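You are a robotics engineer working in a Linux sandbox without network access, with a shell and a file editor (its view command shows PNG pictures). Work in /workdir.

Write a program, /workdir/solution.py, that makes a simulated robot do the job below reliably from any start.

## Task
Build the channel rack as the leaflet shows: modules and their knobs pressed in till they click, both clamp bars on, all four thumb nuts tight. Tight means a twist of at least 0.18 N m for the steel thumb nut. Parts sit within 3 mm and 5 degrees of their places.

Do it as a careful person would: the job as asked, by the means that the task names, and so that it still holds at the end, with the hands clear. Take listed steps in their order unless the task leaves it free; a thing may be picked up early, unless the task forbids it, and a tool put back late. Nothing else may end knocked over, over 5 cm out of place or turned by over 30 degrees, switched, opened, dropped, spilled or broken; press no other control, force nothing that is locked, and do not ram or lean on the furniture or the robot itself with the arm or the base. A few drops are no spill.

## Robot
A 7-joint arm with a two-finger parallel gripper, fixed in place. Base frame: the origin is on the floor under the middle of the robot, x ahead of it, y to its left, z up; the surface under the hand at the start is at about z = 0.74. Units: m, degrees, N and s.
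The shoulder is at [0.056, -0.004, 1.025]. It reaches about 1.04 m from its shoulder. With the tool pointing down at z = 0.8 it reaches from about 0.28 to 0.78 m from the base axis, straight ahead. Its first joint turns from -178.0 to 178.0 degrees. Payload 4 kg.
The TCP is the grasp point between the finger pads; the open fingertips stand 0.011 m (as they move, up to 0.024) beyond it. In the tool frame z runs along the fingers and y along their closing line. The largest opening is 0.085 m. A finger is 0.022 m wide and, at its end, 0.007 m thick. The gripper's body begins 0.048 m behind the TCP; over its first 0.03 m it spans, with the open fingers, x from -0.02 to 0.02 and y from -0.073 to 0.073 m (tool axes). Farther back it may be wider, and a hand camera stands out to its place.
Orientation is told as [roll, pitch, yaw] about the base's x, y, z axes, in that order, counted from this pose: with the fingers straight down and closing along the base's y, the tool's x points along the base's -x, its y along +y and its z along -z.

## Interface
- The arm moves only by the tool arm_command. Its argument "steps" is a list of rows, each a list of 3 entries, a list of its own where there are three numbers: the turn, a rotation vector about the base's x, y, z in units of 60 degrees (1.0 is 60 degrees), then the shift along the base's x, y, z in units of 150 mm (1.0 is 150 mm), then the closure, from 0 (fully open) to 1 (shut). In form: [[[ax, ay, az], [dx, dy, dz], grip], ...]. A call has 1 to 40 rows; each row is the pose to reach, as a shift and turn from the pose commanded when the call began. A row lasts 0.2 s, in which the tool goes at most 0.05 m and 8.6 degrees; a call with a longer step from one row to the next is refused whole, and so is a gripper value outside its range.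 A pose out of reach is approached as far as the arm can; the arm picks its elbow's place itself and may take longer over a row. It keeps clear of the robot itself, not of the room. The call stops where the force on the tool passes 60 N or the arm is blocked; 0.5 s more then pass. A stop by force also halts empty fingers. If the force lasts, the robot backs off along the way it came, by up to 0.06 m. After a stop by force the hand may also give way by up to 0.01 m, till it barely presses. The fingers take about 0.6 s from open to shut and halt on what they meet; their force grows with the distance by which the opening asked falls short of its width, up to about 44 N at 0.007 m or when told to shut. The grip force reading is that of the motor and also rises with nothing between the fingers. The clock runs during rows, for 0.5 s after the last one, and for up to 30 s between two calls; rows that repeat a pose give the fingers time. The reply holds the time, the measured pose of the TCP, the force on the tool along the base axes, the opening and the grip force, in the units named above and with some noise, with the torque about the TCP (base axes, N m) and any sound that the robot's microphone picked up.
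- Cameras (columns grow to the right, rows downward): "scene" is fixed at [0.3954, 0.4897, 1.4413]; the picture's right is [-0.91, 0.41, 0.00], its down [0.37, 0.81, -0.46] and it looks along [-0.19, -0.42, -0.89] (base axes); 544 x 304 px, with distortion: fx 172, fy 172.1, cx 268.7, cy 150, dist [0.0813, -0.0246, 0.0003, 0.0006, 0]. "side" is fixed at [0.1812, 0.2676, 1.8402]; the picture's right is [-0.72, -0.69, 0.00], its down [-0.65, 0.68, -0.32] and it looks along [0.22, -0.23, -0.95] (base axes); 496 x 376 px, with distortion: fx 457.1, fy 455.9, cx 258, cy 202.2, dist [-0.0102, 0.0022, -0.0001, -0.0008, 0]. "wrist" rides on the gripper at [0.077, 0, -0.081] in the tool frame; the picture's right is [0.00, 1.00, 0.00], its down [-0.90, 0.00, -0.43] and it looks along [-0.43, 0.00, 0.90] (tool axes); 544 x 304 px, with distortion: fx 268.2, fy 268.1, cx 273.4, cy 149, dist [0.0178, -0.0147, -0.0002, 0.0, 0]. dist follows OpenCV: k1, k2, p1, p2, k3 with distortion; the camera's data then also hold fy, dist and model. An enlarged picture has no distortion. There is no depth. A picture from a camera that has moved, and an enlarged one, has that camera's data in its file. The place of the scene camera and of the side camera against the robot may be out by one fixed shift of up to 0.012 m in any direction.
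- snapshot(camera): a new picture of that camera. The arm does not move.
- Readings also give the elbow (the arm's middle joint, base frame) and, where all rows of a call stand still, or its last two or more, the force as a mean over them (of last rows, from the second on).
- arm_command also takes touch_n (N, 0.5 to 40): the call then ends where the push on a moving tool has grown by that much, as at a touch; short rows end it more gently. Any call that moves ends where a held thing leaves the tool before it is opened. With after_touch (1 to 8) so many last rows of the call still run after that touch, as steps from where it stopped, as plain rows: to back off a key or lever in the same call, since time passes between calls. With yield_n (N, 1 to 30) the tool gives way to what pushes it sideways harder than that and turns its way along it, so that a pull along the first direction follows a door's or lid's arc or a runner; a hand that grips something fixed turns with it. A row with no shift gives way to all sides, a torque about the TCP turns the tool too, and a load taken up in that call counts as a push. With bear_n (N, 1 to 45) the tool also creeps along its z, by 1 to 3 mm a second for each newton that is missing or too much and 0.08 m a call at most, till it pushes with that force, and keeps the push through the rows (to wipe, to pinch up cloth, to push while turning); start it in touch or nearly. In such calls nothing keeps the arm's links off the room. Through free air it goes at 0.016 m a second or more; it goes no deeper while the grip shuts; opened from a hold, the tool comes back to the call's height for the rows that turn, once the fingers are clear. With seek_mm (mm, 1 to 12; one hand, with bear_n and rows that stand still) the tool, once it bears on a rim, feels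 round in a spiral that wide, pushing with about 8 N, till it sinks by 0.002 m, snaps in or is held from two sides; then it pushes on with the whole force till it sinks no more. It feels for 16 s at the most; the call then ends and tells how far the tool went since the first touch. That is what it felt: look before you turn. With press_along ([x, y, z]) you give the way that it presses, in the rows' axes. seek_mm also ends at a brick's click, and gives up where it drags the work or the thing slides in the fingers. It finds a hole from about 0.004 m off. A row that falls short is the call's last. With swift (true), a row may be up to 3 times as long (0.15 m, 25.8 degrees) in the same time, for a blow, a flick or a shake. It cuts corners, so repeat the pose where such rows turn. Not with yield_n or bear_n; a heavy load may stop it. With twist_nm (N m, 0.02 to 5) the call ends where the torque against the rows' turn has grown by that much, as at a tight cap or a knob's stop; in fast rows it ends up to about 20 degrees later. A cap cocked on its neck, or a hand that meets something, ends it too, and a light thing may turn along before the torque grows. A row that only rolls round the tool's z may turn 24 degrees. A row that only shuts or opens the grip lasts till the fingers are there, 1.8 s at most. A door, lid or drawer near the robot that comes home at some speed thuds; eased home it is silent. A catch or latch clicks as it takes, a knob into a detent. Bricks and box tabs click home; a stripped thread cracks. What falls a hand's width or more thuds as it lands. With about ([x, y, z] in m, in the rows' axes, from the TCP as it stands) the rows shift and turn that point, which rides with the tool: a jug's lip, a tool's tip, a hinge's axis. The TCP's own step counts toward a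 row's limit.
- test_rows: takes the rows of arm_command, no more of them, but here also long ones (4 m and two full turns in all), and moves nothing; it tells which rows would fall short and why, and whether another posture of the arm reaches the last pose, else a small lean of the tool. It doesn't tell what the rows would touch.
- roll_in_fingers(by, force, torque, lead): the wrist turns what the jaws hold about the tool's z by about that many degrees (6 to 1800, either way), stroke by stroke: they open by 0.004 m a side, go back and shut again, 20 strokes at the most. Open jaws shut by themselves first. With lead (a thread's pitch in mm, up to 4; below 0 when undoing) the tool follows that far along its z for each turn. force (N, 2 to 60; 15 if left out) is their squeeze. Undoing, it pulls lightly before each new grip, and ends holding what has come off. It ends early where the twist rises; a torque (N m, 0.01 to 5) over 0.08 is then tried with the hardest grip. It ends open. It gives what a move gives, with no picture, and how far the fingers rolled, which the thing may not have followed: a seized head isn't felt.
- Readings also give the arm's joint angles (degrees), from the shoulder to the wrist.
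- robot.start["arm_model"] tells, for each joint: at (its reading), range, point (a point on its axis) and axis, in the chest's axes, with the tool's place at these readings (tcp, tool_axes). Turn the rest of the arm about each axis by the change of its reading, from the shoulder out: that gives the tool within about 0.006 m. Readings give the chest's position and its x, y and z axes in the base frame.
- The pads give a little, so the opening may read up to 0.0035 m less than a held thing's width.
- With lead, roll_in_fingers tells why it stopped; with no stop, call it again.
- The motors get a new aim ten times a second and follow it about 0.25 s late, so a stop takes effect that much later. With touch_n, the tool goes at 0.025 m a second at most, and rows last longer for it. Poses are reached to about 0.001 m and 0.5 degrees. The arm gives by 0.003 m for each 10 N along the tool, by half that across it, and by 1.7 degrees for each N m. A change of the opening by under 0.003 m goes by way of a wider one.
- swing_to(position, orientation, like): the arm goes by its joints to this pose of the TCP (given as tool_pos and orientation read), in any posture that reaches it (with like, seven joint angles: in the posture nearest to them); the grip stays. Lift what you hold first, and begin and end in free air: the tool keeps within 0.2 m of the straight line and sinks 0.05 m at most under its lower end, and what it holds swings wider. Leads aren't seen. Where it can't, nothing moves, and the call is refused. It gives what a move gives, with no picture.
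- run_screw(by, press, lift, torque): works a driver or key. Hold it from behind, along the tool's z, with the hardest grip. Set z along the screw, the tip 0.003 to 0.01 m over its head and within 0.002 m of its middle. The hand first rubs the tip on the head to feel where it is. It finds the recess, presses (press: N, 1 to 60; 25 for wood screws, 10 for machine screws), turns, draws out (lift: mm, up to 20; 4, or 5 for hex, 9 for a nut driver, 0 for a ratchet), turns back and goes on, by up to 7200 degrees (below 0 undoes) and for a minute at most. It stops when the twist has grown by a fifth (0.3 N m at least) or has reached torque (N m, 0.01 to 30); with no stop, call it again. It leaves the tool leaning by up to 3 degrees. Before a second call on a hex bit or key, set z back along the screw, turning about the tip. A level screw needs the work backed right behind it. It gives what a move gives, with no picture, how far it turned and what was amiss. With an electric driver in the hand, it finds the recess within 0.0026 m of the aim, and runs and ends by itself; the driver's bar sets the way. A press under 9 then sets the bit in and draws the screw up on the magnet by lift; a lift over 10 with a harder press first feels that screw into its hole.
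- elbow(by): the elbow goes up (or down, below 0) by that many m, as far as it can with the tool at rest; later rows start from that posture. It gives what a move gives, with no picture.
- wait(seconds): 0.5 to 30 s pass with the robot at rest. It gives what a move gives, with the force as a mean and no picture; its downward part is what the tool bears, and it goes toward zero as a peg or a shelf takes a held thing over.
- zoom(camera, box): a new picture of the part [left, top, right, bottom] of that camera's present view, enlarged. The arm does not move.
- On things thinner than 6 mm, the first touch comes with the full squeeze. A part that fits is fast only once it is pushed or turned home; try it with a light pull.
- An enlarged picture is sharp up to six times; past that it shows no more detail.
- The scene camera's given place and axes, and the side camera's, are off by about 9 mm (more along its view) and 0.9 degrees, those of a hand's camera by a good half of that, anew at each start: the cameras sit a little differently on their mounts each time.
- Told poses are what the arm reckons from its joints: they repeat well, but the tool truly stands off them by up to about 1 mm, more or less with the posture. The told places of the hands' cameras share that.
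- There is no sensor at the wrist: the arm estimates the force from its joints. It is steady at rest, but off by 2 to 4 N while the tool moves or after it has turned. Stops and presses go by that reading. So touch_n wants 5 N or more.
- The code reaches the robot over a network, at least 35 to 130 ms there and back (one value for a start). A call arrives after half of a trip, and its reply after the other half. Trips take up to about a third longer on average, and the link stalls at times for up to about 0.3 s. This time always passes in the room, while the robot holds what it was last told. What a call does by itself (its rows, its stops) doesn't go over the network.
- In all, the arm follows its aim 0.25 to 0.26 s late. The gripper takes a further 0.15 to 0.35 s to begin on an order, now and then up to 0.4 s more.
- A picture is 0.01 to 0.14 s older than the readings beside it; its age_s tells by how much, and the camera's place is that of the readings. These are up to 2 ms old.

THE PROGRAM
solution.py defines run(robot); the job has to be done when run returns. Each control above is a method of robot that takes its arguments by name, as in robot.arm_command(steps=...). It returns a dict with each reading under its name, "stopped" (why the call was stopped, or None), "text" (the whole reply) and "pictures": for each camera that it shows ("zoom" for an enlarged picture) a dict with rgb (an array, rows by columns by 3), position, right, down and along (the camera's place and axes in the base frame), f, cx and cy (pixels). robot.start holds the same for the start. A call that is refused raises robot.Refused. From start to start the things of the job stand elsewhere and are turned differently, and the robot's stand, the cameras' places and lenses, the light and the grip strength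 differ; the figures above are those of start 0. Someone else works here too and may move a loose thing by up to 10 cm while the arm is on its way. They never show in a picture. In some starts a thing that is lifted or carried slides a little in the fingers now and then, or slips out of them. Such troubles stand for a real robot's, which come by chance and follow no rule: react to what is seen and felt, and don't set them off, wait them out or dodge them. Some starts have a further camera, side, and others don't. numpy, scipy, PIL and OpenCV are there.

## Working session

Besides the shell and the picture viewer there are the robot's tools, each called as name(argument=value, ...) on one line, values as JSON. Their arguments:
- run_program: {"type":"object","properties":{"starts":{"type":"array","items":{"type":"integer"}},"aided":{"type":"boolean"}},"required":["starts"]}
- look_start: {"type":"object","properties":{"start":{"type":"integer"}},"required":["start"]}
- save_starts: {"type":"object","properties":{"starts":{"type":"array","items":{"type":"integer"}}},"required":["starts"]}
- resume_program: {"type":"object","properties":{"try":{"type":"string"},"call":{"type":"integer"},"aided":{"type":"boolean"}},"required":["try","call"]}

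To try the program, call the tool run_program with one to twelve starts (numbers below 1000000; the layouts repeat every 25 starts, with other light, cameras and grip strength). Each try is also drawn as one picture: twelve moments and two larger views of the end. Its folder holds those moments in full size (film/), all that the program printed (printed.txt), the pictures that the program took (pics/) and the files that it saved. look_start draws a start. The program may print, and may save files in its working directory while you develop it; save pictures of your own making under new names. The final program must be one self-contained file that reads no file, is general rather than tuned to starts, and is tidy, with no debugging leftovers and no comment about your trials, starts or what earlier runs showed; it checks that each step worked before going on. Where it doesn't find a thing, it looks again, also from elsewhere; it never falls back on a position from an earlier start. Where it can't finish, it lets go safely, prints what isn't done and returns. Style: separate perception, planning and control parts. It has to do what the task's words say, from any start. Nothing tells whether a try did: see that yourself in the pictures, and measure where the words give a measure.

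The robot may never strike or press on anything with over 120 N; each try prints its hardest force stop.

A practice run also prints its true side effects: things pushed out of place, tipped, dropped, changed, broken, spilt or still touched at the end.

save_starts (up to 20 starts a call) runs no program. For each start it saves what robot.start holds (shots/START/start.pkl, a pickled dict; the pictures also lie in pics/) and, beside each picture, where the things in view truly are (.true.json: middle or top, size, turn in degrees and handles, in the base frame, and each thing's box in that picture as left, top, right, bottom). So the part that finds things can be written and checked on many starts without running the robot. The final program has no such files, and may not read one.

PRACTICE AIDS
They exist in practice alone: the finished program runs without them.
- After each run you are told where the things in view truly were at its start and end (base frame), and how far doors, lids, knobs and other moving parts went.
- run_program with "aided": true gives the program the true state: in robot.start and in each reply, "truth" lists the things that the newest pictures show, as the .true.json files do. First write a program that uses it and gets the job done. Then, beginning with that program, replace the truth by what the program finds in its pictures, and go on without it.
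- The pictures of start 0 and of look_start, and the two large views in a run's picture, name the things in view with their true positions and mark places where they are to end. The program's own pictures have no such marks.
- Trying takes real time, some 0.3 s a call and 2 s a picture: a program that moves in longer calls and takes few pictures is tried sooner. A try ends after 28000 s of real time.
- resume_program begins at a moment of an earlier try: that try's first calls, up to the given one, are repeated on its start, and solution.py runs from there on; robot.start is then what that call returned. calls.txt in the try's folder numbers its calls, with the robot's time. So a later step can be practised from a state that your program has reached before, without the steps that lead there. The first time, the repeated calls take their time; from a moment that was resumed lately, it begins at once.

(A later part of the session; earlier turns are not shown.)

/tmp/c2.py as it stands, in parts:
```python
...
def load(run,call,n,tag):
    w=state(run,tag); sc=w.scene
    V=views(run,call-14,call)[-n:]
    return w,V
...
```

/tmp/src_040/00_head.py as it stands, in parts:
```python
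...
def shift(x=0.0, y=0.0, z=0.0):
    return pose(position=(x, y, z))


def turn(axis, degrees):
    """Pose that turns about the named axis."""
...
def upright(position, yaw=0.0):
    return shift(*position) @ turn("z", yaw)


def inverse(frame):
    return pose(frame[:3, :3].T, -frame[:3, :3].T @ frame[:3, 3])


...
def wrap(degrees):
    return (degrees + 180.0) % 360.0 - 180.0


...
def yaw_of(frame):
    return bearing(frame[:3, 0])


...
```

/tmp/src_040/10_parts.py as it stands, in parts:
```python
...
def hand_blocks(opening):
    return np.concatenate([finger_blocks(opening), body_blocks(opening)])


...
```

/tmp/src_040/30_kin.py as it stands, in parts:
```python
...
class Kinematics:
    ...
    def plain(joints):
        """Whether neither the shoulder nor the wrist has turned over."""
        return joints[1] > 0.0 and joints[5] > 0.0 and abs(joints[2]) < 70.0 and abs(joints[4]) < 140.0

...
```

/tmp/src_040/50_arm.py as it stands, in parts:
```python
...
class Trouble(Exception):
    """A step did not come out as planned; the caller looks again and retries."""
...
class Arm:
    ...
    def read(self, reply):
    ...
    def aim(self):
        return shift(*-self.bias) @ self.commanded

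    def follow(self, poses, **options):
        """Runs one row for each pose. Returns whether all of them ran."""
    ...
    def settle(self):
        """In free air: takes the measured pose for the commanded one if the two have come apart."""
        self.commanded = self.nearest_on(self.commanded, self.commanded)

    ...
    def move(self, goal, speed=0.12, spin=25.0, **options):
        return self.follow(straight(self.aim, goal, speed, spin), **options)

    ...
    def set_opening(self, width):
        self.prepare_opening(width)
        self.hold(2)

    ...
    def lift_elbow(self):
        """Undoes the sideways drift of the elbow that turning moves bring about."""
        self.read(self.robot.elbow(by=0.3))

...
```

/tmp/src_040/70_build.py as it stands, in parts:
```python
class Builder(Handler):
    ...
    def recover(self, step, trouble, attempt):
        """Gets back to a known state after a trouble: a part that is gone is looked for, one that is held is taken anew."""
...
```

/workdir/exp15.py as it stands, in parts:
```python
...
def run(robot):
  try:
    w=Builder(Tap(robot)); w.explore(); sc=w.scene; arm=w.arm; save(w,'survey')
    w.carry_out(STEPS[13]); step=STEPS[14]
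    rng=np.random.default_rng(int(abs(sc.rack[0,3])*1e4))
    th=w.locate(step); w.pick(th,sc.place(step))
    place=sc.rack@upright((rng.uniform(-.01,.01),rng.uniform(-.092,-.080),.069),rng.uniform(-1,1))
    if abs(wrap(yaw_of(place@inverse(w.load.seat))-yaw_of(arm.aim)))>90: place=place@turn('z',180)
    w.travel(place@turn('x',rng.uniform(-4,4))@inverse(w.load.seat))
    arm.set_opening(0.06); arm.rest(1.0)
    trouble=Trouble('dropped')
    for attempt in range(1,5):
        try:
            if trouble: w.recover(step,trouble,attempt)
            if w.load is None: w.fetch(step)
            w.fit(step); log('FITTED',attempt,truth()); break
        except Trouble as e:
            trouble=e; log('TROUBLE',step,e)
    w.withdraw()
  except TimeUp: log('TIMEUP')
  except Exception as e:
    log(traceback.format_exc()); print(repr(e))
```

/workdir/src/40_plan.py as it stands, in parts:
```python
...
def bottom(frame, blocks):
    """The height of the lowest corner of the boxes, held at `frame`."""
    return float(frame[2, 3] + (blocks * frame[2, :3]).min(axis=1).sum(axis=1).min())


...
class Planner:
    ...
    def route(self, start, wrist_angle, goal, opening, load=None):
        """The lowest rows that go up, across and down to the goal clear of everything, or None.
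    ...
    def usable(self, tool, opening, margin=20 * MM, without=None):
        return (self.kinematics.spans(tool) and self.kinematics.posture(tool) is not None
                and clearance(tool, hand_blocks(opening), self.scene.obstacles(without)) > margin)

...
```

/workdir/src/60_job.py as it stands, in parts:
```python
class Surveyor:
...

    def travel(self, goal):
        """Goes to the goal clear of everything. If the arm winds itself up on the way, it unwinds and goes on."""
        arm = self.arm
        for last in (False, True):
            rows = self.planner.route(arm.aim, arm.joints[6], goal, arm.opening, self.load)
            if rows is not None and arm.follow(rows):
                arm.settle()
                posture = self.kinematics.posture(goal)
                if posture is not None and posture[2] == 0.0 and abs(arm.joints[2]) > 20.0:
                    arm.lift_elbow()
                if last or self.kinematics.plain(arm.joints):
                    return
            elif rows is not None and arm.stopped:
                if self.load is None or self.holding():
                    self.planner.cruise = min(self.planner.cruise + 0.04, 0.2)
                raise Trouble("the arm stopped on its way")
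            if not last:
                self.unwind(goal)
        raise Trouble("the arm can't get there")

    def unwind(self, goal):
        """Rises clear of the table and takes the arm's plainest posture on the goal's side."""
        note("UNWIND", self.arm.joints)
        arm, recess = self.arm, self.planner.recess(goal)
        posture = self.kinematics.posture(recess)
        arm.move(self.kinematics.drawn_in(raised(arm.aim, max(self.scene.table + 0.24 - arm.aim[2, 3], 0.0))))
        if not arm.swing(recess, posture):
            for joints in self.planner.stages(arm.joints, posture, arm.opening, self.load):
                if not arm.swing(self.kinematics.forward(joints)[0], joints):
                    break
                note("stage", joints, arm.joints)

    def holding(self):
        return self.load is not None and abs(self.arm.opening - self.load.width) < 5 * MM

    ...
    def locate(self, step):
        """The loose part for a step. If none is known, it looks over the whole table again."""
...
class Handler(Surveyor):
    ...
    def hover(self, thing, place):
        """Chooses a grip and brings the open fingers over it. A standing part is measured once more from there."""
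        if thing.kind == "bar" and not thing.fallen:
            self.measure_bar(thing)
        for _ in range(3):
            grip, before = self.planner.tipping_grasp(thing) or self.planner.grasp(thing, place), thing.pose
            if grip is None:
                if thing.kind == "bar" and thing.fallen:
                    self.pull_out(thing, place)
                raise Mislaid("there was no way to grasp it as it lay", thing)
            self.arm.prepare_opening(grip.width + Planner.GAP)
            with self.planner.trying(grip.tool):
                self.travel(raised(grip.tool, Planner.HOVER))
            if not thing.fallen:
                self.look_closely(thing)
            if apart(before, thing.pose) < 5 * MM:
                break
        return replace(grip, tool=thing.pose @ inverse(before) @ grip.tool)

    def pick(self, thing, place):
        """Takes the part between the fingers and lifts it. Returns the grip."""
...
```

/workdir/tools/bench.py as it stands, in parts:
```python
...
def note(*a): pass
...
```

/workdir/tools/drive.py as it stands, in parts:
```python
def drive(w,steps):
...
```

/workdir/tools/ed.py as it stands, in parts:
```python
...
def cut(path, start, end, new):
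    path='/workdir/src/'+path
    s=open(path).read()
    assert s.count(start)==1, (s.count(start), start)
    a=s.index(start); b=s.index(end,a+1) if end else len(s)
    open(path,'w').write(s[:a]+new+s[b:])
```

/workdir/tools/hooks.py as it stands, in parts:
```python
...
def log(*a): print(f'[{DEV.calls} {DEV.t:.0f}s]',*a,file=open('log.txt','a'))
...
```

```bash
cd /workdir; for n in 131 126; do grep -A3 "gripped bar" runs/041_start$n/log.txt | tail -4 | cut -c1-250; done; cat > /tmp/e3.py <<'E'
exec(open('/workdir/tools/ed.py').read())
cut('60_job.py','    def travel(self, goal):','    def unwind(self, goal):','''    def drive(self, rows):
        """Follows a route. The elbow drifts sideways while the wrist turns, so a long turn is made in halves."""
        arm, posture = self.arm, self.kinematics.posture(rows[-1])
        halves = posture is not None and abs(posture[6] - arm.joints[6]) > 150.0
        for leg in (rows[:len(rows) // 2], rows[len(rows) // 2:]) if halves else (rows,):
            if not arm.follow(leg):
                return False
            arm.settle()
            posture = self.kinematics.posture(arm.aim)
            if posture is not None and posture[2] == 0.0 and abs(arm.joints[2]) > 20.0:
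                note("elbow", halves, arm.joints)
                arm.lift_elbow()
        return True

    def travel(self, goal):
        """Goes to the goal clear of everything. If the arm winds itself up on the way, it unwinds and goes on."""
        arm = self.arm
        for last in (False, True):
            rows = self.planner.route(arm.aim, arm.joints[6], goal, arm.opening, self.load)
            if rows is not None and self.drive(rows):
                if last or self.kinematics.plain(arm.joints):
                    return
            elif rows is not None and arm.stopped:
                if self.load is None or self.holding():
                    self.planner.cruise = min(self.planner.cruise + 0.04, 0.2)
                raise Trouble("the arm stopped on its way")
            if not last:
                self.unwind(goal)
        raise Trouble("the arm can't get there")

''')
E
python3 /tmp/e3.py; python3 - <<'E'
s=open('/workdir/exp15.py').read()
a=s.index("    th=w.locate(step)"); b=s.index("    trouble=Trouble('dropped')")
s=s[:a]+'''    for _ in range(3):
      try:
        th=w.locate(step); w.pick(th,sc.place(step)); y=rng.choice([-.098,-.15])
        for h,roll in itertools.product((.0,.02,.04,.06,.08,.1),(85,-85,72,-72)):
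            place=sc.rack@upright((0,y,h))@turn('x',roll)
            if abs(wrap(yaw_of(place@inverse(w.load.seat))-yaw_of(arm.aim)))>90: place=place@turn('z',180)
            tool=place@inverse(w.load.seat)
            if w.kinematics.posture(tool) is not None and w.planner.usable(tool,.03,.012,th) and bottom(tool,hand_blocks(.03))>sc.table+.03: break
        else: log('no pose'); tool=sc.rack@upright((0,-.082,.069),0 if abs(wrap(yaw_of(sc.rack@inverse(w.load.seat))-yaw_of(arm.aim)))<90 else 180)@turn('x',5)@inverse(w.load.seat)
        log('dropping',y,h,roll); w.travel(tool); arm.set_opening(.03); arm.move(arm.aim@shift(z=-.03)); arm.set_opening(0.04); break
      except Trouble as e: log('setup',e); w.recover(step,e,1)
'''+s[b:]
open('/workdir/exp16.py','w').write(s)
E
./mk.sh exp16.py
```

```text
[85 170s] gripped bar [ -3.88   0.    18.44 180.   -20.    -0.  ] 16.0 19.999999999999993
[87 173s] arm_command 11 {} pos [273.2 102.9 891.5] F [-0.3, -1.5, -0.6] M [0.16, -0.04, -0.09] w 0.0 | stopped in row 7: the held thing left the tool; the commanded pose is now t | 
[87 173s] Traceback (most recent call last):
  File "solution.py", line 2807, in run
[82 164s] gripped bar [ -0.51   0.    16.64 180.     0.   180.  ] 15.9 0.0
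[84 168s] arm_command 11 {} pos [ 393.7 -313.   889.2] F [-0.1, -0.1, 0.7] M [-0.1, 0.26, -0.08] w 0.0 | stopped in row 11: the held thing left the tool; the commanded pose is now  | heard: thud 
[84 168s] Traceback (most recent call last):
  File "solution.py", line 2807, in run
```

run_program(starts=[131,125,133,129,126,135], aided=true)

```text
start 131: the program ran to its end; ended at 511 s after 202 calls; force stops 0; side effects: none; picture: runs/042_start131/film.png
truly, at the start (base frame, m): rack case middle [0.443, 0.105, 0.785], turned -86.0 degrees; clamp bar middle [0.269, 0.1, 0.761], turned -90.0 degrees; clamp bar middle [0.319, 0.1, 0.761], turned -90.0 degrees; white power module middle [0.322, -0.411, 0.777], turned -111.0 degrees; red preamp module middle [0.314, 0.369, 0.781], turned 49.0 degrees; yellow gate module middle [0.508, 0.441, 0.781], turned -68.0 degrees; blue equaliser module middle [0.342, 0.479, 0.781], turned 84.0 degrees; orange compressor module middle [0.5, 0.356, 0.781], turned -89.0 degrees; purple delay module middle [0.493, 0.523, 0.781], turned -90.0 degrees; green output module middle [0.34, 0.618, 0.777], turned -61.0 degrees; red knob middle [0.257, -0.188, 0.753], turned -169.0 degrees; yellow knob middle [0.297, -0.223, 0.753], turned 139.0 degrees; blue knob middle [0.575, -0.377, 0.749], turned -102.0 degrees; orange knob middle [0.387, -0.178, 0.753], turned 72.0 degrees; purple knob middle [0.394, -0.304, 0.753], turned 88.0 degrees; green knob middle [0.332, -0.316, 0.753], turned 162.0 degrees
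truly, at the end (base frame, m): rack case middle [0.443, 0.105, 0.785], turned -86.0 degrees; clamp bar middle [0.383, 0.101, 0.812], turned -86.0 degrees; clamp bar middle [0.503, 0.108, 0.812], turned -86.0 degrees; white power module middle [0.322, -0.411, 0.777], turned -111.0 degrees; red preamp module middle [0.314, 0.369, 0.781], turned 49.0 degrees; yellow gate module middle [0.508, 0.441, 0.781], turned -68.0 degrees; blue equaliser module middle [0.342, 0.479, 0.781], turned 84.0 degrees; orange compressor module middle [0.5, 0.356, 0.781], turned -89.0 degrees; purple delay module middle [0.493, 0.523, 0.781], turned -90.0 degrees; green output module middle [0.34, 0.618, 0.777], turned -61.0 degrees; red knob middle [0.257, -0.188, 0.753], turned -169.0 degrees; yellow knob middle [0.297, -0.223, 0.753], turned 139.0 degrees; blue knob middle [0.575, -0.377, 0.749], turned -102.0 degrees; orange knob middle [0.387, -0.178, 0.753], turned 72.0 degrees; purple knob middle [0.394, -0.304, 0.753], turned 88.0 degrees; green knob middle [0.332, -0.316, 0.753], turned 162.0 degrees

start 125: the program ran to its end; ended at 751 s after 286 calls; force stops 0; side effects: none; picture: runs/042_start125/film.png
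truly, at the start (base frame, m): rack case middle [0.483, -0.045, 0.785], turned -91.0 degrees; clamp bar middle [0.319, -0.05, 0.761], turned -90.0 degrees; clamp bar middle [0.369, -0.05, 0.761], turned -90.0 degrees; white power module middle [0.501, -0.333, 0.781], turned -14.0 degrees; red preamp module middle [0.378, 0.207, 0.781], turned -90.0 degrees; yellow gate module middle [0.54, 0.28, 0.781], turned -90.0 degrees; blue equaliser module middle [0.516, 0.448, 0.777], turned 88.0 degrees; orange compressor module middle [0.662, 0.207, 0.78], turned 96.0 degrees; purple delay module middle [0.617, 0.103, 0.777], turned 179.0 degrees; green output module middle [0.378, 0.332, 0.781], turned 127.0 degrees; red knob middle [0.45, -0.484, 0.753], turned -99.0 degrees; yellow knob middle [0.267, -0.333, 0.749], turned 17.0 degrees; blue knob middle [0.397, -0.551, 0.749], turned 27.0 degrees; orange knob middle [0.488, -0.556, 0.749], turned 32.0 degrees; purple knob middle [0.303, -0.542, 0.749], turned -107.0 degrees; green knob middle [0.686, -0.319, 0.749], turned -1.0 degrees
truly, at the end (base frame, m): rack case middle [0.483, -0.045, 0.785], turned -91.0 degrees; clamp bar middle [0.422, -0.043, 0.812], turned -91.0 degrees; clamp bar middle [0.543, -0.045, 0.812], turned -91.0 degrees; white power module middle [0.501, -0.333, 0.781], turned -14.0 degrees; red preamp module middle [0.378, 0.207, 0.781], turned -90.0 degrees; yellow gate module middle [0.54, 0.28, 0.781], turned -90.0 degrees; blue equaliser module middle [0.516, 0.448, 0.777], turned 88.0 degrees; orange compressor module middle [0.662, 0.207, 0.78], turned 96.0 degrees; purple delay module middle [0.617, 0.103, 0.777], turned 179.0 degrees; green output module middle [0.378, 0.332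, 0.781], turned 127.0 degrees; red knob middle [0.45, -0.484, 0.753], turned -99.0 degrees; yellow knob middle [0.267, -0.333, 0.749], turned 17.0 degrees; blue knob middle [0.397, -0.551, 0.749], turned 27.0 degrees; orange knob middle [0.488, -0.556, 0.749], turned 32.0 degrees; purple knob middle [0.303, -0.542, 0.749], turned -107.0 degrees; green knob middle [0.686, -0.319, 0.749], turned -1.0 degrees

start 133: the program ran to its end; ended at 544 s after 219 calls; force stops 0; side effects: none; picture: runs/042_start133/film.png
truly, at the start (base frame, m): rack case middle [0.512, 0.039, 0.785], turned -85.0 degrees; clamp bar middle [0.319, 0.05, 0.761], turned -90.0 degrees; clamp bar middle [0.369, 0.05, 0.761], turned -90.0 degrees; white power module middle [0.457, -0.337, 0.781], turned -175.0 degrees; red preamp module middle [0.384, 0.294, 0.781], turned -88.0 degrees; yellow gate module middle [0.562, 0.379, 0.781], turned 97.0 degrees; blue equaliser module middle [0.379, 0.44, 0.781], turned -88.0 degrees; orange compressor module middle [0.545, 0.299, 0.781], turned -88.0 degrees; purple delay module middle [0.552, 0.561, 0.777], turned 99.0 degrees; green output module middle [0.381, 0.367, 0.781], turned -88.0 degrees; red knob middle [0.592, -0.198, 0.753], turned 172.0 degrees; yellow knob middle [0.268, -0.236, 0.749], turned 9.0 degrees; blue knob middle [0.263, -0.3, 0.749], turned 147.0 degrees; orange knob middle [0.436, -0.238, 0.753], turned -112.0 degrees; purple knob middle [0.267, -0.121, 0.749], turned -4.0 degrees; green knob middle [0.396, -0.245, 0.753], turned -2.0 degrees
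truly, at the end (base frame, m): rack case middle [0.512, 0.039, 0.785], turned -85.0 degrees; clamp bar middle [0.451, 0.036, 0.812], turned 95.0 degrees; clamp bar middle [0.572, 0.044, 0.812], turned -85.0 degrees; white power module middle [0.457, -0.337, 0.781], turned -175.0 degrees; red preamp module middle [0.384, 0.294, 0.781], turned -88.0 degrees; yellow gate module middle [0.562, 0.379, 0.781], turned 97.0 degrees; blue equaliser module middle [0.379, 0.44, 0.781], turned -88.0 degrees; orange compressor module middle [0.545, 0.299, 0.781], turned -88.0 degrees; purple delay module middle [0.552, 0.561, 0.777], turned 99.0 degrees; green output module middle [0.381, 0.367, 0.781], turned -88.0 degrees; red knob middle [0.592, -0.198, 0.753], turned 172.0 degrees; yellow knob middle [0.268, -0.236, 0.749], turned 9.0 degrees; blue knob middle [0.263, -0.3, 0.749], turned 147.0 degrees; orange knob middle [0.436, -0.238, 0.753], turned -112.0 degrees; purple knob middle [0.267, -0.121, 0.749], turned -4.0 degrees; green knob middle [0.396, -0.245, 0.753], turned -2.0 degrees

start 129: the program ran to its end; ended at 266 s after 133 calls; force stops 0; side effects: none; picture: runs/042_start129/film.png
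truly, at the start (base frame, m): rack case middle [0.442, -0.379, 0.785], turned -135.0 degrees; clamp bar middle [0.332, -0.261, 0.761], turned -135.0 degrees; clamp bar middle [0.367, -0.296, 0.761], turned -135.0 degrees; white power module middle [0.138, -0.779, 0.777], turned 47.0 degrees; red preamp module middle [0.552, -0.114, 0.781], turned -137.0 degrees; yellow gate module middle [0.716, -0.182, 0.781], turned -137.0 degrees; blue equaliser module middle [0.751, 0.032, 0.777], turned -13.0 degrees; orange compressor module middle [0.663, -0.232, 0.781], turned -137.0 degrees; purple delay module middle [0.769, -0.133, 0.781], turned -137.0 degrees; green output module middle [0.606, -0.064, 0.781], turned -137.0 degrees; red knob middle [0.188, -0.53, 0.753], turned -89.0 degrees; yellow knob middle [0.527, -0.466, 0.749], turned -45.0 degrees; blue knob middle [0.135, -0.404, 0.749], turned 148.0 degrees; orange knob middle [0.316, -0.61, 0.753], turned 121.0 degrees; purple knob middle [0.244, -0.63, 0.753], turned 84.0 degrees; green knob middle [0.246, -0.542, 0.753], turned 28.0 degrees
truly, at the end (base frame, m): rack case middle [0.442, -0.379, 0.785], turned -135.0 degrees; clamp bar middle [0.401, -0.337, 0.812], turned -135.0 degrees; clamp bar middle [0.485, -0.421, 0.812], turned -135.0 degrees; white power module middle [0.138, -0.779, 0.777], turned 47.0 degrees; red preamp module middle [0.552, -0.114, 0.781], turned -137.0 degrees; yellow gate module middle [0.716, -0.182, 0.781], turned -137.0 degrees; blue equaliser module middle [0.751, 0.032, 0.777], turned -13.0 degrees; orange compressor module middle [0.663, -0.232, 0.781], turned -137.0 degrees; purple delay module middle [0.769, -0.133, 0.781], turned -137.0 degrees; green output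 module middle [0.606, -0.064, 0.781], turned -137.0 degrees; red knob middle [0.188, -0.53, 0.753], turned -89.0 degrees; yellow knob middle [0.527, -0.466, 0.749], turned -45.0 degrees; blue knob middle [0.135, -0.404, 0.749], turned 148.0 degrees; orange knob middle [0.316, -0.61, 0.753], turned 121.0 degrees; purple knob middle [0.244, -0.63, 0.753], turned 84.0 degrees; green knob middle [0.246, -0.542, 0.753], turned 28.0 degrees

start 126: the program ran to its end; ended at 607 s after 240 calls; force stops 0; side effects: none; picture: runs/042_start126/film.png
truly, at the start (base frame, m): rack case middle [0.459, -0.395, 0.785], turned -137.0 degrees; clamp bar middle [0.334, -0.26, 0.761], turned -136.0 degrees; clamp bar middle [0.369, -0.296, 0.761], turned -136.0 degrees; white power module middle [0.289, -0.672, 0.781], turned -37.0 degrees; red preamp module middle [0.518, -0.099, 0.781], turned 48.0 degrees; yellow gate module middle [0.755, -0.147, 0.781], turned 61.0 degrees; blue equaliser module middle [0.657, -0.024, 0.781], turned -135.0 degrees; orange compressor module middle [0.62, -0.204, 0.781], turned 27.0 degrees; purple delay module middle [0.844, -0.045, 0.777], turned -121.0 degrees; green output module middle [0.605, -0.075, 0.781], turned -135.0 degrees; red knob middle [0.412, -0.806, 0.749], turned -141.0 degrees; yellow knob middle [0.399, -0.614, 0.749], turned 22.0 degrees; blue knob middle [0.165, -0.588, 0.753], turned 133.0 degrees; orange knob middle [0.199, -0.316, 0.749], turned -34.0 degrees; purple knob middle [0.159, -0.415, 0.753], turned 94.0 degrees; green knob middle [0.179, -0.444, 0.753], turned 110.0 degrees
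truly, at the end (base frame, m): rack case middle [0.459, -0.395, 0.785], turned -137.0 degrees; clamp bar middle [0.418, -0.35, 0.812], turned -137.0 degrees; clamp bar middle [0.5, -0.439, 0.812], turned -137.0 degrees; white power module middle [0.289, -0.672, 0.781], turned -37.0 degrees; red preamp module middle [0.518, -0.099, 0.781], turned 48.0 degrees; yellow gate module middle [0.755, -0.147, 0.781], turned 61.0 degrees; blue equaliser module middle [0.657, -0.024, 0.781], turned -135.0 degrees; orange compressor module middle [0.62, -0.204, 0.781], turned 27.0 degrees; purple delay module middle [0.844, -0.045, 0.777], turned -121.0 degrees; green output module middle [0.605, -0.075, 0.781], turned -135.0 degrees; red knob middle [0.412, -0.806, 0.749], turned -141.0 degrees; yellow knob middle [0.399, -0.614, 0.749], turned 22.0 degrees; blue knob middle [0.165, -0.588, 0.753], turned 133.0 degrees; orange knob middle [0.199, -0.316, 0.749], turned -34.0 degrees; purple knob middle [0.159, -0.415, 0.753], turned 94.0 degrees; green knob middle [0.179, -0.444, 0.753], turned 110.0 degrees

start 135: the program ran to its end; ended at 620 s after 243 calls; force stops 0; side effects: none; picture: runs/042_start135/film.png
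truly, at the start (base frame, m): rack case middle [0.542, -0.093, 0.785], turned -87.0 degrees; clamp bar middle [0.369, -0.1, 0.761], turned -90.0 degrees; clamp bar middle [0.419, -0.1, 0.761], turned -90.0 degrees; white power module middle [0.629, -0.415, 0.781], turned -162.0 degrees; red preamp module middle [0.421, 0.152, 0.781], turned -90.0 degrees; yellow gate module middle [0.583, 0.225, 0.781], turned -90.0 degrees; blue equaliser module middle [0.471, 0.3, 0.781], turned 93.0 degrees; orange compressor module middle [0.583, 0.152, 0.781], turned -90.0 degrees; purple delay module middle [0.572, 0.417, 0.777], turned -88.0 degrees; green output module middle [0.401, 0.229, 0.781], turned -80.0 degrees; red knob middle [0.328, -0.505, 0.749], turned -82.0 degrees; yellow knob middle [0.503, -0.447, 0.753], turned 49.0 degrees; blue knob middle [0.575, -0.587, 0.749], turned -20.0 degrees; orange knob middle [0.618, -0.509, 0.753], turned 157.0 degrees; purple knob middle [0.637, -0.585, 0.749], turned 144.0 degrees; green knob middle [0.317, -0.318, 0.749], turned -112.0 degrees
truly, at the end (base frame, m): rack case middle [0.542, -0.093, 0.785], turned -87.0 degrees; clamp bar middle [0.482, -0.095, 0.812], turned -87.0 degrees; clamp bar middle [0.602, -0.089, 0.812], turned -87.0 degrees; white power module middle [0.629, -0.415, 0.781], turned -162.0 degrees; red preamp module middle [0.421, 0.152, 0.781], turned -90.0 degrees; yellow gate module middle [0.583, 0.225, 0.781], turned -90.0 degrees; blue equaliser module middle [0.471, 0.3, 0.781], turned 93.0 degrees; orange compressor module middle [0.583, 0.152, 0.781], turned -90.0 degrees; purple delay module middle [0.572, 0.417, 0.777], turned -88.0 degrees; green output module middle [0.401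, 0.229, 0.781], turned -80.0 degrees; red knob middle [0.328, -0.505, 0.749], turned -82.0 degrees; yellow knob middle [0.503, -0.447, 0.753], turned 49.0 degrees; blue knob middle [0.575, -0.587, 0.749], turned -20.0 degrees; orange knob middle [0.618, -0.509, 0.753], turned 157.0 degrees; purple knob middle [0.637, -0.585, 0.749], turned 144.0 degrees; green knob middle [0.317, -0.318, 0.749], turned -112.0 degrees
```

```bash
cd /workdir; for d in $(ls -d runs/042*); do echo == $d; sed -n '/dropping/,$p' $d/log.txt | sed -e 's/  */ /g' | grep -v "guesses\|found bar\|saved\|in hand\|rack None\|close look\|set down\|bar look\|seated\|lowered" | cut -c1-150; done
```

```text
== runs/042_start125
[84 162s] dropping -0.098 0.1 -72
[86 166s] arm_command 2 {} pos [400.2 -43.2 889.3] F [0.94, 1.12, -0.87] M [-0.08, 0.12, -0.19] w 0.0304 | None | heard: thud
[88 168s] LOST bar [400.3 -42.89 900.9 5.1 -0.1 -91.2 ] [ 0.01 -83.94 98.82 5.1 -0.1 0.07] thud
[92 180s] elbow True [-97.7 28. -54.1 108.7 -11.7 65.8 113.7]
[96 186s] elbow True [ 9.4 14.5 25.5 108.5 -15.7 39.5 21.5]
[98 191s] elbow True [ 98.1 44.9 89.7 111.8 -11.1 65.6 -82.1]
[102 208s] elbow True [-36.1 16.5 -29.7 113.6 13.2 32.5 -6.6]
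[104 214s] elbow True [-102.4 74.3 -80.6 90.5 20.6 82.1 95.4]
[108 224s] elbow True [ 13.5 30.9 34.8 81.1 -14. 87.8 14.8]
[111 228s] elbow True [ 55.5 17.1 46.4 111.9 2. 46.8 -57.2]
[113 233s] elbow True [ 77.6 50.5 44.8 93.6 9.8 78.8 -127.2]
[115 235s] examined bar 3 - sup 0.92 seen 2.0 [403. -44. 747. 90. 0. 89.] 90
[115 235s] TRUTH [([543.0, -45.0, 812.0], -91.0, 0), ([397.0, -44.0, 748.0], -91.0, 90)] 238
[115 235s] pull [array([ 1., -98., -23., 180., 0., -90.]), array([-32., -98., -23., 180., 0., -90.])]
[118 276s] pressing [0.5 0.1 0.4] [-0.24 0.63 -0.23 -0.1 0. -0.14]
[119 282s] pulled [-0.5 -5.8 8.9]
[120 284s] TROUBLE front bar there was no way to grasp it as it lay
[123 294s] elbow True [ 29.9 15.7 40.5 113.3 5.4 44.7 -58.1]
[125 301s] elbow True [-85.2 22.2 -34.2 108.9 -21. 68.8 124.4]
[130 311s] elbow True [ 96.4 38.6 82.2 111.4 -3.8 64.6 -91.3]
[134 327s] elbow True [-35. 16.6 -30.7 113.6 13.8 33. -7. ]
[136 332s] elbow True [-98.1 75.2 -81.7 90.7 21.7 82.4 94.4]
[139 341s] elbow False [ 9.7 29.2 20.5 80.9 -8. 86.7 8.3]
[142 345s] elbow True [ 57.4 16.2 42.8 112.2 3.7 46.6 -58.8]
[144 350s] elbow True [ 76.9 47.8 35. 93.3 15.2 80.4 -133.7]
[146 351s] examined bar 3 - sup 0.99 seen 1.5 [406. -15. 747. -90. -0. -91.] 90
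[146 351s] TRUTH [([543.0, -45.0, 812.0], -91.0, 0), ([399.0, -17.0, 748.0], -91.0, 90)] 506
[150 390s] gripped bar [162.24 -5. 52.66 90. -9.82 -0. ] 10.0 10.000000000000085
[153 397s] resting place False [ -22.17 -124.13 -38.73 -90. -0.18 15.47]
[160 416s] elbow True [-112. 51.9 -92.5 112.4 18.6 68.5 79.4]
[165 428s] elbow True [109.5 40.8 89.5 115.6 -6.5 66.3 -90.5]
[166 429s] UNWIND [ 107.6 32.6 79.6 115.6 2.2 65.4 -102.4]
[169 441s] elbow False [ 74.4 15.9 26.4 114.8 23.4 71.7 -132.8]
[173 454s] elbow True [-28.8 15.5 -23.9 111.9 8.5 34.2 -1.9]
[175 459s] elbow True [-105.4 71.3 -81.4 94.4 18.5 83.8 97.4]
[178 468s] elbow False [13.2 23.4 26. 87.5 -7.9 86.6 9.7]
[181 472s] elbow True [ 66.5 17.8 52.9 108.6 -0.4 51. -57.3]
[183 477s] elbow True [ 91. 51.1 55.3 97.2 3.7 80.9 -122.4]
[185 479s] examined bar 3 - sup 0.87 seen 2.7 [352. -24. 762. 90. -0. -76.] 90
[185 479s] TRUTH [([543.0, -45.0, 812.0], -91.0, 0), ([356.0, -23.0, 764.0], -76.0, 90)] 664
[186 512s] elbow False [ 46.5 22.7 24.7 133.8 36.5 36.1 -130.9]
[190 519s] gripped bar [ -4.99 5. 20.76 -90. -29.82 0. ] 10.0 29.999999999999876
[192 524s] elbow False [ 42. 33. 26.3 136.9 33.4 26.9 -139.9]
[193 525s] resting place False [ 9.3 -164.34 -38.47 90. -0.18 1.25]
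[199 538s] elbow True [-70.3 21.1 -49.9 117.4 25.3 30.4 -10. ]
[201 544s] elbow True [-126.1 54.9 -97.8 115.6 20.5 71.4 78.3]
[206 556s] elbow True [ 92.6 17. 51.5 118.5 17.5 70.5 -129.6]
[210 571s] elbow True [-40.1 16.4 -29.1 112.6 7. 33.3 6.2]
[212 576s] elbow True [-107.8 68.6 -77.8 97.2 16.3 83.6 102.6]
[216 586s] elbow True [ 28.7 22.1 45.4 94.3 -12.4 84.9 16.3]
[219 590s] elbow True [ 75.1 19.5 59.3 109.8 -3.3 50.8 -56.9]
[221 595s] elbow True [ 96.8 50.9 56.6 100.3 1.8 80.9 -123.6]
[223 597s] examined bar 3 - sup 0.92 seen 2.5 [332. -51. 762. 90. 0. 90.] 90
[223 597s] TRUTH [([543.0, -45.0, 812.0], -91.0, 0), ([325.0, -50.0, 764.0], -90.0, 90)] 877
[224 619s] elbow True [ -7.2 15.6 -23. 127.5 31.7 20.9 -42.2]
[226 625s] elbow True [-93.1 74.4 -85.5 111.2 36.9 72. 83.6]
[230 634s] gripped bar [ 38.32 5. 54.75 -90. -40. 0. ] 10.0 39.68325116180279
[232 638s] resting place False [ 9.04 -147.49 -35.72 52. 0.32 -178.74]
[238 651s] elbow False [-117.2 27.4 -63.6 114.4 -8.3 67.5 117.2]
[243 662s] elbow True [ 99.5 23.9 67.5 117.2 11. 67.7 -117.1]
[247 669s] elbow True [-39. 15.3 -21.1 113.1 1.3 32.8 13. ]
[249 674s] elbow True [-113.5 61.6 -67.4 97.2 8.7 81. 112.5]
[253 684s] elbow True [ 16. 21.6 38.8 93.9 -10.4 84.1 13.8]
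[256 689s] elbow True [ 53. 15.7 40.1 109.7 6.2 50.6 -66.8]
[258 693s] elbow True [ 89.4 53.1 60. 100.2 -0.6 80.4 -120.3]
[260 696s] examined bar 3 - sup 0.85 seen 2.5 [326. -54. 765. -0. 0. 92.] 0
[260 696s] TRUTH [([543.0, -45.0, 812.0], -91.0, 0), ([325.0, -54.0, 761.0], -88.0, 0)] 947
[262 711s] elbow True [-40.5 21.1 -43.7 103.8 15.6 66.5 -10. ]
[269 724s] gripped bar [ 0.01 0. 17.87 -180. 0. 0. ] 16.8 11.999999999999988
[277 738s] arm_command 2 {'bear_n': 10.0, 'seek_mm': 5.0, 'press_along': [0.0, 0.0, -1.0]} pos [422.3 -43.5 834.1] F [-0.9, 2.19, 4.37] M [-0.62, 0.15
[279 739s] sought 1.1
[282 743s] FITTED 2 [([543.0, -45.0, 812.0], -91.0, 0), ([422.0, -43.0, 812.0], -91.0, 0)]
[285 750s] elbow False [-27.5 17.2 -29.7 78.6 8.2 86.5 -7.6]
== runs/042_start126
[82 167s] dropping -0.098 0.1 -72
[86 174s] LOST bar [ 401.58 -333.92 902.21 5.2 -0.5 -137.4 ] [ 0.7 -84.53 99.01 5.2 -0.5 0.05] 
[96 189s] elbow True [ 7.5 25.7 35.6 91.7 10.5 66.9 -93.4]
[101 212s] elbow True [-116.1 66. -58.4 70.8 2.2 81.8 107.1]
[104 220s] elbow False [-26.1 8.9 20.9 107.7 -4.9 49.5 5.2]
[109 230s] elbow False [ 30.1 63.7 60. 73.7 -1.3 81.6 -106.3]
[111 232s] examined bar 4 - sup 0.93 seen 2.7 [ 403. -334. 750. 0. 0. 43.] 0
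[111 232s] TRUTH [([500.0, -439.0, 812.0], -137.0, 0), ([403.0, -333.0, 745.0], -137.0, 0)] 225
[111 232s] pull [array([ -0., -94., -29., 180., 0., -90.]), array([ 33., -94., -29., 180., 0., -90.])]
[112 269s] elbow True [-83.4 43.7 -67.3 110.9 50.5 39.1 -6.7]
[116 283s] pressing [-1.3 -0.4 0.2] [ 0.56 -0.24 0.87 0. -0.3 0.31]
[117 288s] pulled [-1.2 1.1 9. ]
[118 291s] TROUBLE front bar there was no way to grasp it as it lay
[121 301s] elbow False [-100.4 30.1 -42.9 90.1 -5.6 66.1 90.1]
[129 312s] elbow True [ 7.3 25.9 35. 91.6 11. 67. -93.6]
[134 333s] elbow True [-121.6 68.3 -62.8 71.1 6. 81.4 104.5]
[137 342s] elbow False [-22.6 9.1 30. 108.4 -7.3 49.1 7.8]
[142 351s] elbow False [ 26.5 65.3 62.8 73.2 -4. 82.1 -104.2]
[144 354s] examined bar 4 - sup 0.78 seen 2.5 [ 380. -357. 750. 0. 0. -138.] 0
[144 354s] TRUTH [([500.0, -439.0, 812.0], -137.0, 0), ([380.0, -356.0, 745.0], -138.0, 0)] 369
[148 384s] gripped bar [-161.64 0. 46.39 -180. 10. 0. ] 15.9 10.000000000000012
[151 391s] resting place False [ 25.97 -127.5 -37. 0. 0. -15.09]
[157 407s] elbow True [-89.8 20. -31.7 107.5 14.8 49. -13.5]
[159 413s] elbow True [-104.6 23.1 -36.3 97.5 -12.7 65.4 98.7]
[166 423s] elbow False [ 2. 19.7 24.8 98.8 18.2 67. -103.3]
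[171 433s] elbow True [-124.7 62. -55.8 78.6 -0.9 80.4 112.1]
[174 441s] elbow False [-31.8 44.3 37. 56.6 -21.2 100.7 14.9]
[177 449s] elbow False [ 28.9 56.3 49.6 81.2 7.5 80.4 -116.2]
[179 451s] examined bar 3 - sup 0.84 seen 2.7 [ 353. -316. 762. 0. 3. 28.] 3
[179 451s] TRUTH [([500.0, -439.0, 812.0], -137.0, 0), ([353.0, -316.0, 758.0], -152.0, 3)] 462
[180 486s] elbow True [-48. 20.8 -23.3 120.5 36.7 26.3 -53.1]
[182 491s] elbow True [-83.3 44. -57.9 103.6 43.7 58.2 36.1]
[186 498s] gripped bar [ -0.31 0. 18.29 180. -2.62 0. ] 15.9 0.0
[188 504s] resting place False [ 1.21 -183.66 -36.8 0. 0. -178.6 ]
[194 514s] elbow False [-100.4 15.2 -26.6 105.6 -19.1 66.8 109.3]
[201 524s] elbow False [ 18.7 14.3 33.5 107.1 18.3 66.3 -107.5]
[206 535s] elbow True [-125.7 56.7 -51.1 85.9 -4.7 79.7 118.8]
[209 543s] elbow False [-30.6 34.6 24.3 70.2 -11.3 92.7 10.4]
[212 548s] elbow True [ 13.2 18.3 43.5 107.2 0.4 49.3 -53.1]
[214 552s] elbow True [ 37.3 52. 46.7 88.2 9.7 80.3 -122.2]
[216 554s] examined bar 3 - sup 0.91 seen 2.7 [ 335. -262. 765. 0. -0. -136.] 0
[216 554s] TRUTH [([500.0, -439.0, 812.0], -137.0, 0), ([335.0, -261.0, 761.0], -136.0, 0)] 621
[219 574s] elbow False [-70.4 30. -37.3 113.6 25.6 44.8 62.4]
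[224 581s] gripped bar [ 0.26 0. 15.79 180. 0. 180. ] 15.9 0.0
[232 596s] arm_command 2 {'bear_n': 10.0, 'seek_mm': 5.0, 'press_along': [0.0, 0.0, -1.0]} pos [ 416.3 -350.9 831.6] F [-0.18, -0.93, 3.43] M [-0.06, 
[234 597s] sought -0.3
[237 600s] FITTED 2 [([500.0, -439.0, 812.0], -137.0, 0), ([418.0, -350.0, 812.0], -137.0, 0)]
== runs/042_start129
[82 157s] dropping -0.098 0.1 -72
[86 164s] LOST bar [ 385.16 -319.94 900.81 5.4 0.6 -134.9 ] [ -0.36 -83.85 98.7 5.4 0.6 0.12] 
[96 184s] elbow False [ 7.9 22.7 32.7 96.2 13.9 65.7 -97.6]
[100 190s] elbow True [-70.6 15.5 -20.7 109.9 4.3 36.6 5.1]
[102 195s] elbow True [-127.2 66.9 -67.3 80.1 8.8 80.9 103.7]
[105 204s] elbow False [-28.6 41.9 36.2 60.2 -19.5 99.2 14.9]
[108 208s] elbow True [ 13.6 25.2 53.4 102. -11.3 51. -40.8]
[110 213s] elbow True [ 32.8 54.8 48.9 83.6 8.5 80. -117.9]
[112 215s] examined bar 3 - sup 0.89 seen 2.9 [ 356. -295. 765. -0. 0. -130.] 0
[112 215s] TRUTH [([485.0, -421.0, 812.0], -135.0, 0), ([354.0, -294.0, 761.0], -130.0, 180)] 209
[113 231s] elbow False [-67.8 14.6 -27.4 112. 11.1 40.8 -10.6]
[120 245s] gripped bar [ -3.81 0. 19.42 180. -20. -0. ] 16.1 20.84525785726125
[130 258s] FITTED 1 [([485.0, -421.0, 812.0], -135.0, 0), ([401.0, -337.0, 812.0], -135.0, 180)]
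== runs/042_start131
[83 170s] dropping -0.15 0.06 -72
[87 182s] LOST bar [319.77 106.81 871.21 -72.03 -0.15 -86.2 ] [ -10.31 -123.34 68.21 -72.03 -0.15 -0.14] 
[89 185s] arm_command 7 {} pos [337.4 110.7 911.7] F [1.6, -2.1, 0.5] M [0.24, -0.08, -0.22] w 0.0491 | None | out of reach, approached as far as the 
[91 195s] elbow True [-90.8 42.3 -85. 114.4 8.3 66.9 94.2]
[96 207s] elbow True [ 106.5 14.9 29.8 116.4 22.3 72.4 -134.7]
[101 228s] elbow True [-81.6 54.7 -59.5 101.9 5.2 82.4 124.3]
[105 238s] elbow True [ 48.7 11.8 27.3 104.6 -4.1 79.8 6.6]
[108 242s] elbow True [103.3 17.1 48.1 109.7 3.2 52.2 -69.6]
[111 249s] examined bar 3 - sup 0.93 seen 2.8 [243. 92. 758. 90. -4. -76.] 90
[111 249s] TRUTH [([503.0, 108.0, 812.0], -86.0, 0), ([247.0, 93.0, 759.0], -76.0, 89)] 254
[115 268s] gripped bar [-38.83 5. -5.29 -90. -40. 0. ] 10.1 43.54303973949946
[117 273s] resting place False [ 0.15 -206.18 -40.82 52. -3.54 9.69]
[123 286s] elbow True [-24.8 17.8 -37. 122.5 35.7 28.4 -16.8]
[125 293s] elbow True [-100. 54.4 -80.8 113.8 12.6 76.7 106.3]
[129 301s] elbow True [ 49.4 14.6 28.1 114.5 -15. 33.3 14.8]
[131 308s] elbow True [153. 82.7 115.5 116.7 -28.2 92.9 -65.7]
[135 320s] elbow True [ 84.5 25.1 71.1 118.8 -44.9 40. 41.3]
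[140 333s] elbow True [ 53.3 13.2 32.7 104.9 -5.5 79.1 8.3]
[143 338s] elbow True [104.1 17.1 48.6 111.4 2.9 50.5 -69.3]
[146 344s] examined bar 3 - sup 0.85 seen 2.7 [248. 96. 760. 0. 3. 103.] 3
[146 344s] TRUTH [([503.0, 108.0, 812.0], -86.0, 0), ([248.0, 96.0, 755.0], -77.0, 3)] 328
[150 383s] gripped bar [ -3.14 -0. 22.05 -180. 26.5 -180. ] 16.0 29.99999999999994
[152 386s] resting place False [ -6.76 -174.71 -36.8 0. 0. 176.18]
[153 387s] arm_command 3 {} pos [268.7 107.6 811.7] F [0.3, -1.4, 1.2] M [0.22, 0.08, -0.12] w 0.0 | stopped in row 1: the held thing left the tool; t
[154 390s] TROUBLE front bar it has left the fingers
[154 390s] LOST bar [269.1 100.1 770.8 0.09 -0.1 90.26] [ -7.09 -174.36 -32.21 0.09 -0.1 176.32] 
[157 399s] elbow True [-19.7 16.7 -30.6 122.5 25.5 24.8 -26.7]
[159 405s] elbow True [-96. 67.4 -93.5 112.5 22.7 78.8 86.4]
[163 414s] elbow True [ 56.4 15.6 38.4 114.7 -20.4 34.2 20. ]
[165 421s] elbow True [147.8 79.2 111.7 115.4 -28.1 88. -67.5]
[169 432s] elbow True [ 79.4 24.1 69.3 118.2 -43.4 40. 42.7]
[171 440s] elbow True [-70.2 46.3 -40.5 101.2 -6.3 82.2 138.3]
[175 450s] elbow True [ 66.1 17.5 51.9 102.5 -10.5 81.4 15.7]
[178 454s] elbow True [102.9 17.6 49.7 110. 2.2 51.5 -67.5]
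[181 461s] examined bar 3 - sup 0.93 seen 2.7 [262. 100. 765. 0. 0. -86.] 0
[181 461s] TRUTH [([503.0, 108.0, 812.0], -86.0, 0), ([262.0, 100.0, 761.0], -86.0, 0)] 509
[182 476s] elbow False [-11.7 26.6 -38.3 97.7 11. 75.4 -25.7]
[189 489s] gripped bar [ -3.65 0. 18.41 180. -20. -0. ] 16.0 19.999999999999993
[199 503s] FITTED 2 [([503.0, 108.0, 812.0], -86.0, 0), ([383.0, 101.0, 812.0], -86.0, 0)]
== runs/042_start133
[85 164s] dropping -0.15 0.1 -72
[86 168s] elbow False [ 22.4 17.9 21.9 119.6 -10.7 39.3 -78.8]
[90 172s] LOST bar [426.9 32.74 903.03 5. -0.1 -85.1 ] [ 0.22 -84.86 99.16 5. -0.1 0.14] 
[94 183s] elbow True [-49.9 13.4 -22.3 107.5 -20.9 67.2 112.2]
[101 194s] elbow False [ 71.6 13.4 37.1 108.6 18. 66.3 -108. ]
[106 216s] elbow True [-83.5 59.4 -56.9 89.9 0.6 78.6 116.6]
[109 224s] elbow False [16.9 30.3 20.2 78.6 -8.3 87.9 8.5]
[112 228s] elbow True [ 63.3 16.2 40.8 111.4 4.6 47.3 -59.5]
[114 233s] elbow True [ 77.4 45.7 24. 91.8 21.3 82.9 -139.6]
[116 234s] examined bar 3 - sup 0.77 seen 2.9 [408. 28. 751. 0. 0. -93.] 0
[116 234s] TRUTH [([572.0, 44.0, 812.0], -85.0, 0), ([407.0, 28.0, 745.0], -93.0, 0)] 233
[117 270s] elbow True [-25.2 17.5 -35. 121.1 21. 25.8 -14.6]
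[119 276s] elbow True [-79. 58.8 -57.4 98.1 12.8 64.1 109.7]
[123 284s] gripped bar [ 124.11 0. 127.12 -180. 39.77 -180. ] 16.1 40.00000000000002
[126 291s] resting place False [ -8.46 -147.68 -37.23 -0. 0.23 -22.54]
[135 309s] elbow True [ 24.5 14.6 28. 108.2 -16.8 40.1 23. ]
[137 314s] elbow True [118.7 50.2 98.6 115. -15.8 69.4 -76.8]
[138 315s] UNWIND [118.8 39.3 87.7 115. -4.8 66.3 -92.1]
[141 327s] elbow False [ 85. 16.2 27.6 114.1 23.3 71.9 -132.1]
[145 342s] elbow True [-16.1 15.5 -21.8 112.6 7.7 33.5 -1.7]
[147 348s] elbow True [-92.6 68.3 -75.4 94.2 15. 81.4 102.5]
[151 357s] elbow True [ 27.9 25.6 32.5 87.1 -11. 86.2 12.6]
[154 362s] elbow True [ 63.7 15.2 34.9 109.9 7.6 49.5 -65.2]
[156 366s] elbow True [ 99.5 51.4 52.4 96.7 4.8 79.9 -124. ]
[158 368s] examined bar 3 - sup 0.83 seen 2.7 [ 364. 36. 762. 0. -2. -108.] 2
[158 368s] TRUTH [([572.0, 44.0, 812.0], -85.0, 0), ([364.0, 35.0, 757.0], -108.0, 3)] 373
[162 407s] gripped bar [ 1.89 -0. 21.59 -180. -17.68 0. ] 16.1 20.000000000000032
[164 413s] resting place False [ -26.38 -190.72 -36.8 0. 0. -4.66]
[170 426s] elbow True [-20.2 16. -25.6 117. 20.9 30.7 -28. ]
[172 432s] elbow True [-103.8 56.9 -100.1 115.6 22.3 72.7 75.3]
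[176 440s] elbow True [ 29.7 13.9 23.2 108.6 -10.5 38.7 10. ]
[178 446s] elbow True [ 106.9 15.2 41.1 117.9 19.6 72.3 -133.4]
[183 463s] elbow True [-93.1 64.6 -73.1 97.7 12.3 82.5 107.4]
[187 473s] elbow True [34.3 19.4 31.7 94.3 -8. 84. 10.7]
[190 477s] elbow True [ 88.3 19.1 57. 108.9 -2.3 51.8 -58.4]
[192 482s] elbow True [120.4 72.9 89.3 100.5 -20.1 87.2 -92.4]
[194 486s] examined bar 3 - sup 0.88 seen 2.7 [319. 51. 766. 0. -0. 90.] 0
[194 486s] TRUTH [([572.0, 44.0, 812.0], -85.0, 0), ([319.0, 51.0, 761.0], -90.0, 0)] 578
[195 500s] elbow False [-14.9 18.8 -28.6 102.6 9. 65.7 -12.1]
[198 507s] elbow False [-26.2 28.6 -47.2 121.8 21.2 52.1 55.4]
[203 513s] gripped bar [ -0.02 0. 17.97 -180. 0. 0. ] 16.7 11.999999999999988
[216 537s] FITTED 1 [([572.0, 44.0, 812.0], -85.0, 0), ([451.0, 36.0, 812.0], 95.0, 0)]
== runs/042_start135
[79 154s] dropping -0.098 0.1 -72
[83 160s] LOST bar [458.44 -97.47 901.33 4.7 0.3 -86.6 ] [ 0.51 -83.87 98.36 4.7 0.3 0.27] 
[87 170s] elbow True [-68.4 18.8 -28.5 101.4 -17.2 65.8 104.6]
[98 201s] elbow True [-97.9 64.9 -63.1 82.4 5.4 79.3 107.9]
[101 209s] elbow False [ -1.5 39.1 27.3 64.3 -13.8 95. 11.5]
[104 213s] elbow True [ 32.8 21. 34.8 103.6 1.5 49.2 -53.4]
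[106 218s] elbow True [ 60.2 52.8 41.7 84.5 12.4 80.8 -123.3]
[108 219s] examined bar 3 - sup 0.84 seen 1.8 [ 453. -103. 750. 0. 0. 91.] 0
[108 219s] TRUTH [([602.0, -89.0, 812.0], -87.0, 0), ([452.0, -104.0, 745.0], -89.0, 0)] 215
[108 219s] pull [array([ 5., -101., -29., -180., 0., -92.]), array([ 28., -102., -29., -180., 0., -92.])]
[109 255s] elbow False [ 5.1 28.2 28.6 113.2 -19.6 43.2 -143.3]
[112 261s] pressing [-0.7 0.6 -0.8] [-0.71 -0.28 0.87 -0.1 -0.2 -0.35]
[113 266s] pulled [0.5 3.7 6.8]
[114 268s] TROUBLE front bar there was no way to grasp it as it lay
[118 284s] elbow True [-80.8 21.6 -44.1 101.7 -11.1 64.5 98.6]
[129 314s] elbow True [-100.1 66.7 -64.1 81.3 7. 79.4 106.6]
[132 322s] elbow False [ -2.3 41. 33.1 63.8 -17.7 95.2 13.9]
[135 327s] elbow True [ 39.3 25.3 50. 103.8 -9.1 48.4 -43.9]
[137 332s] elbow True [ 58.2 54.9 44.7 83.9 10.4 79.9 -121.7]
[139 333s] examined bar 3 - sup 0.84 seen 1.8 [ 453. -128. 750. 0. 0. 91.] 0
[139 333s] TRUTH [([602.0, -89.0, 812.0], -87.0, 0), ([453.0, -128.0, 745.0], -89.0, 0)] 403
[140 366s] elbow True [-59.9 30.3 -54.3 113.2 35.4 33.3 -10. ]
[142 372s] elbow True [-71. 63.6 -52.5 68.2 20.5 82.3 117.1]
[146 380s] gripped bar [135.63 0. 100.32 180. -30. 0. ] 16.0 29.999999999999993
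[149 387s] resting place False [ 23.28 -135.42 -37. 0. 0. 162.61]
[161 409s] elbow False [ 53. 14.2 45.8 109.2 15.7 64.8 -104.8]
[165 428s] elbow True [-46.4 15.5 -21.8 110.2 5.4 36.2 3.9]
[167 433s] elbow True [-108.9 66.2 -68.8 87.1 10. 79.8 104.9]
[170 441s] elbow False [-8.6 33.1 20.3 73. -9. 91.1 8.7]
[173 445s] elbow True [ 37.2 17.1 42.4 109.4 1.8 48.2 -55.2]
[175 450s] elbow True [ 59.8 49.7 40.7 90.1 13.2 80. -127.4]
[177 451s] examined bar 3 - sup 0.89 seen 2.7 [ 409. -123. 763. -0. 3. 75.] 3
[177 451s] TRUTH [([602.0, -89.0, 812.0], -87.0, 0), ([408.0, -123.0, 758.0], -105.0, 3)] 554
[181 490s] gripped bar [ -0.58 -0. 17.62 180. -12.53 180. ] 16.0 9.99999999999994
[183 495s] resting place False [ -2.21 -172.99 -36.8 0. 0. 176.82]
[189 507s] elbow True [-51.7 15.6 -21.2 113.9 4.6 40.9 10.1]
[191 512s] elbow True [-119.7 35.7 -72.2 110.5 0. 64.6 101.2]
[192 515s] UNWIND [-119.1 34.7 -70.7 110.5 -1.2 64.7 102.6]
[195 527s] elbow False [-98.4 20.5 -34.4 110.7 -20.6 69.8 126.5]
[199 532s] elbow True [ -4.5 14.1 21.8 108.2 -13.7 39.6 20. ]
[201 537s] elbow True [ 91.1 46.6 93.5 113.4 -12.7 67.2 -80.6]
[205 545s] elbow True [-39.5 15.3 -20.6 112.5 6.6 33.6 -0.4]
[207 551s] elbow True [-114. 68.1 -74.3 91.8 13.8 81.3 102.7]
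[210 559s] elbow False [-4.1 26.6 21.2 83. -7.4 87. 8.2]
[213 563s] elbow True [ 42.4 15.9 41.1 109.7 4.6 49.4 -60.6]
[215 568s] elbow True [ 58.4 44. 25.7 94.2 19.9 83.6 -140.2]
[217 570s] examined bar 3 - sup 0.88 seen 2.8 [369. -98. 765. 0. -0. -90.] 0
[217 570s] TRUTH [([602.0, -89.0, 812.0], -87.0, 0), ([369.0, -99.0, 761.0], -90.0, 0)] 722
[219 585s] elbow True [-37.3 14.3 -25.8 108.4 6. 53.7 12.2]
[226 596s] gripped bar [ -0.36 0. 17.35 -180. 0. 0. ] 16.0 6.000000000000026
[234 608s] arm_command 2 {'bear_n': 10.0, 'seek_mm': 5.0, 'press_along': [0.0, 0.0, -1.0]} pos [482.2 -96.5 832.7] F [-1.07, 1.37, 3.45] M [-0.16, 0.0
[236 609s] sought -0.0
[239 612s] FITTED 2 [([602.0, -89.0, 812.0], -87.0, 0), ([482.0, -95.0, 812.0], -87.0, 0)]
[242 619s] elbow False [-27.6 16.1 -23. 78.9 6.3 86.1 -6.1]
```

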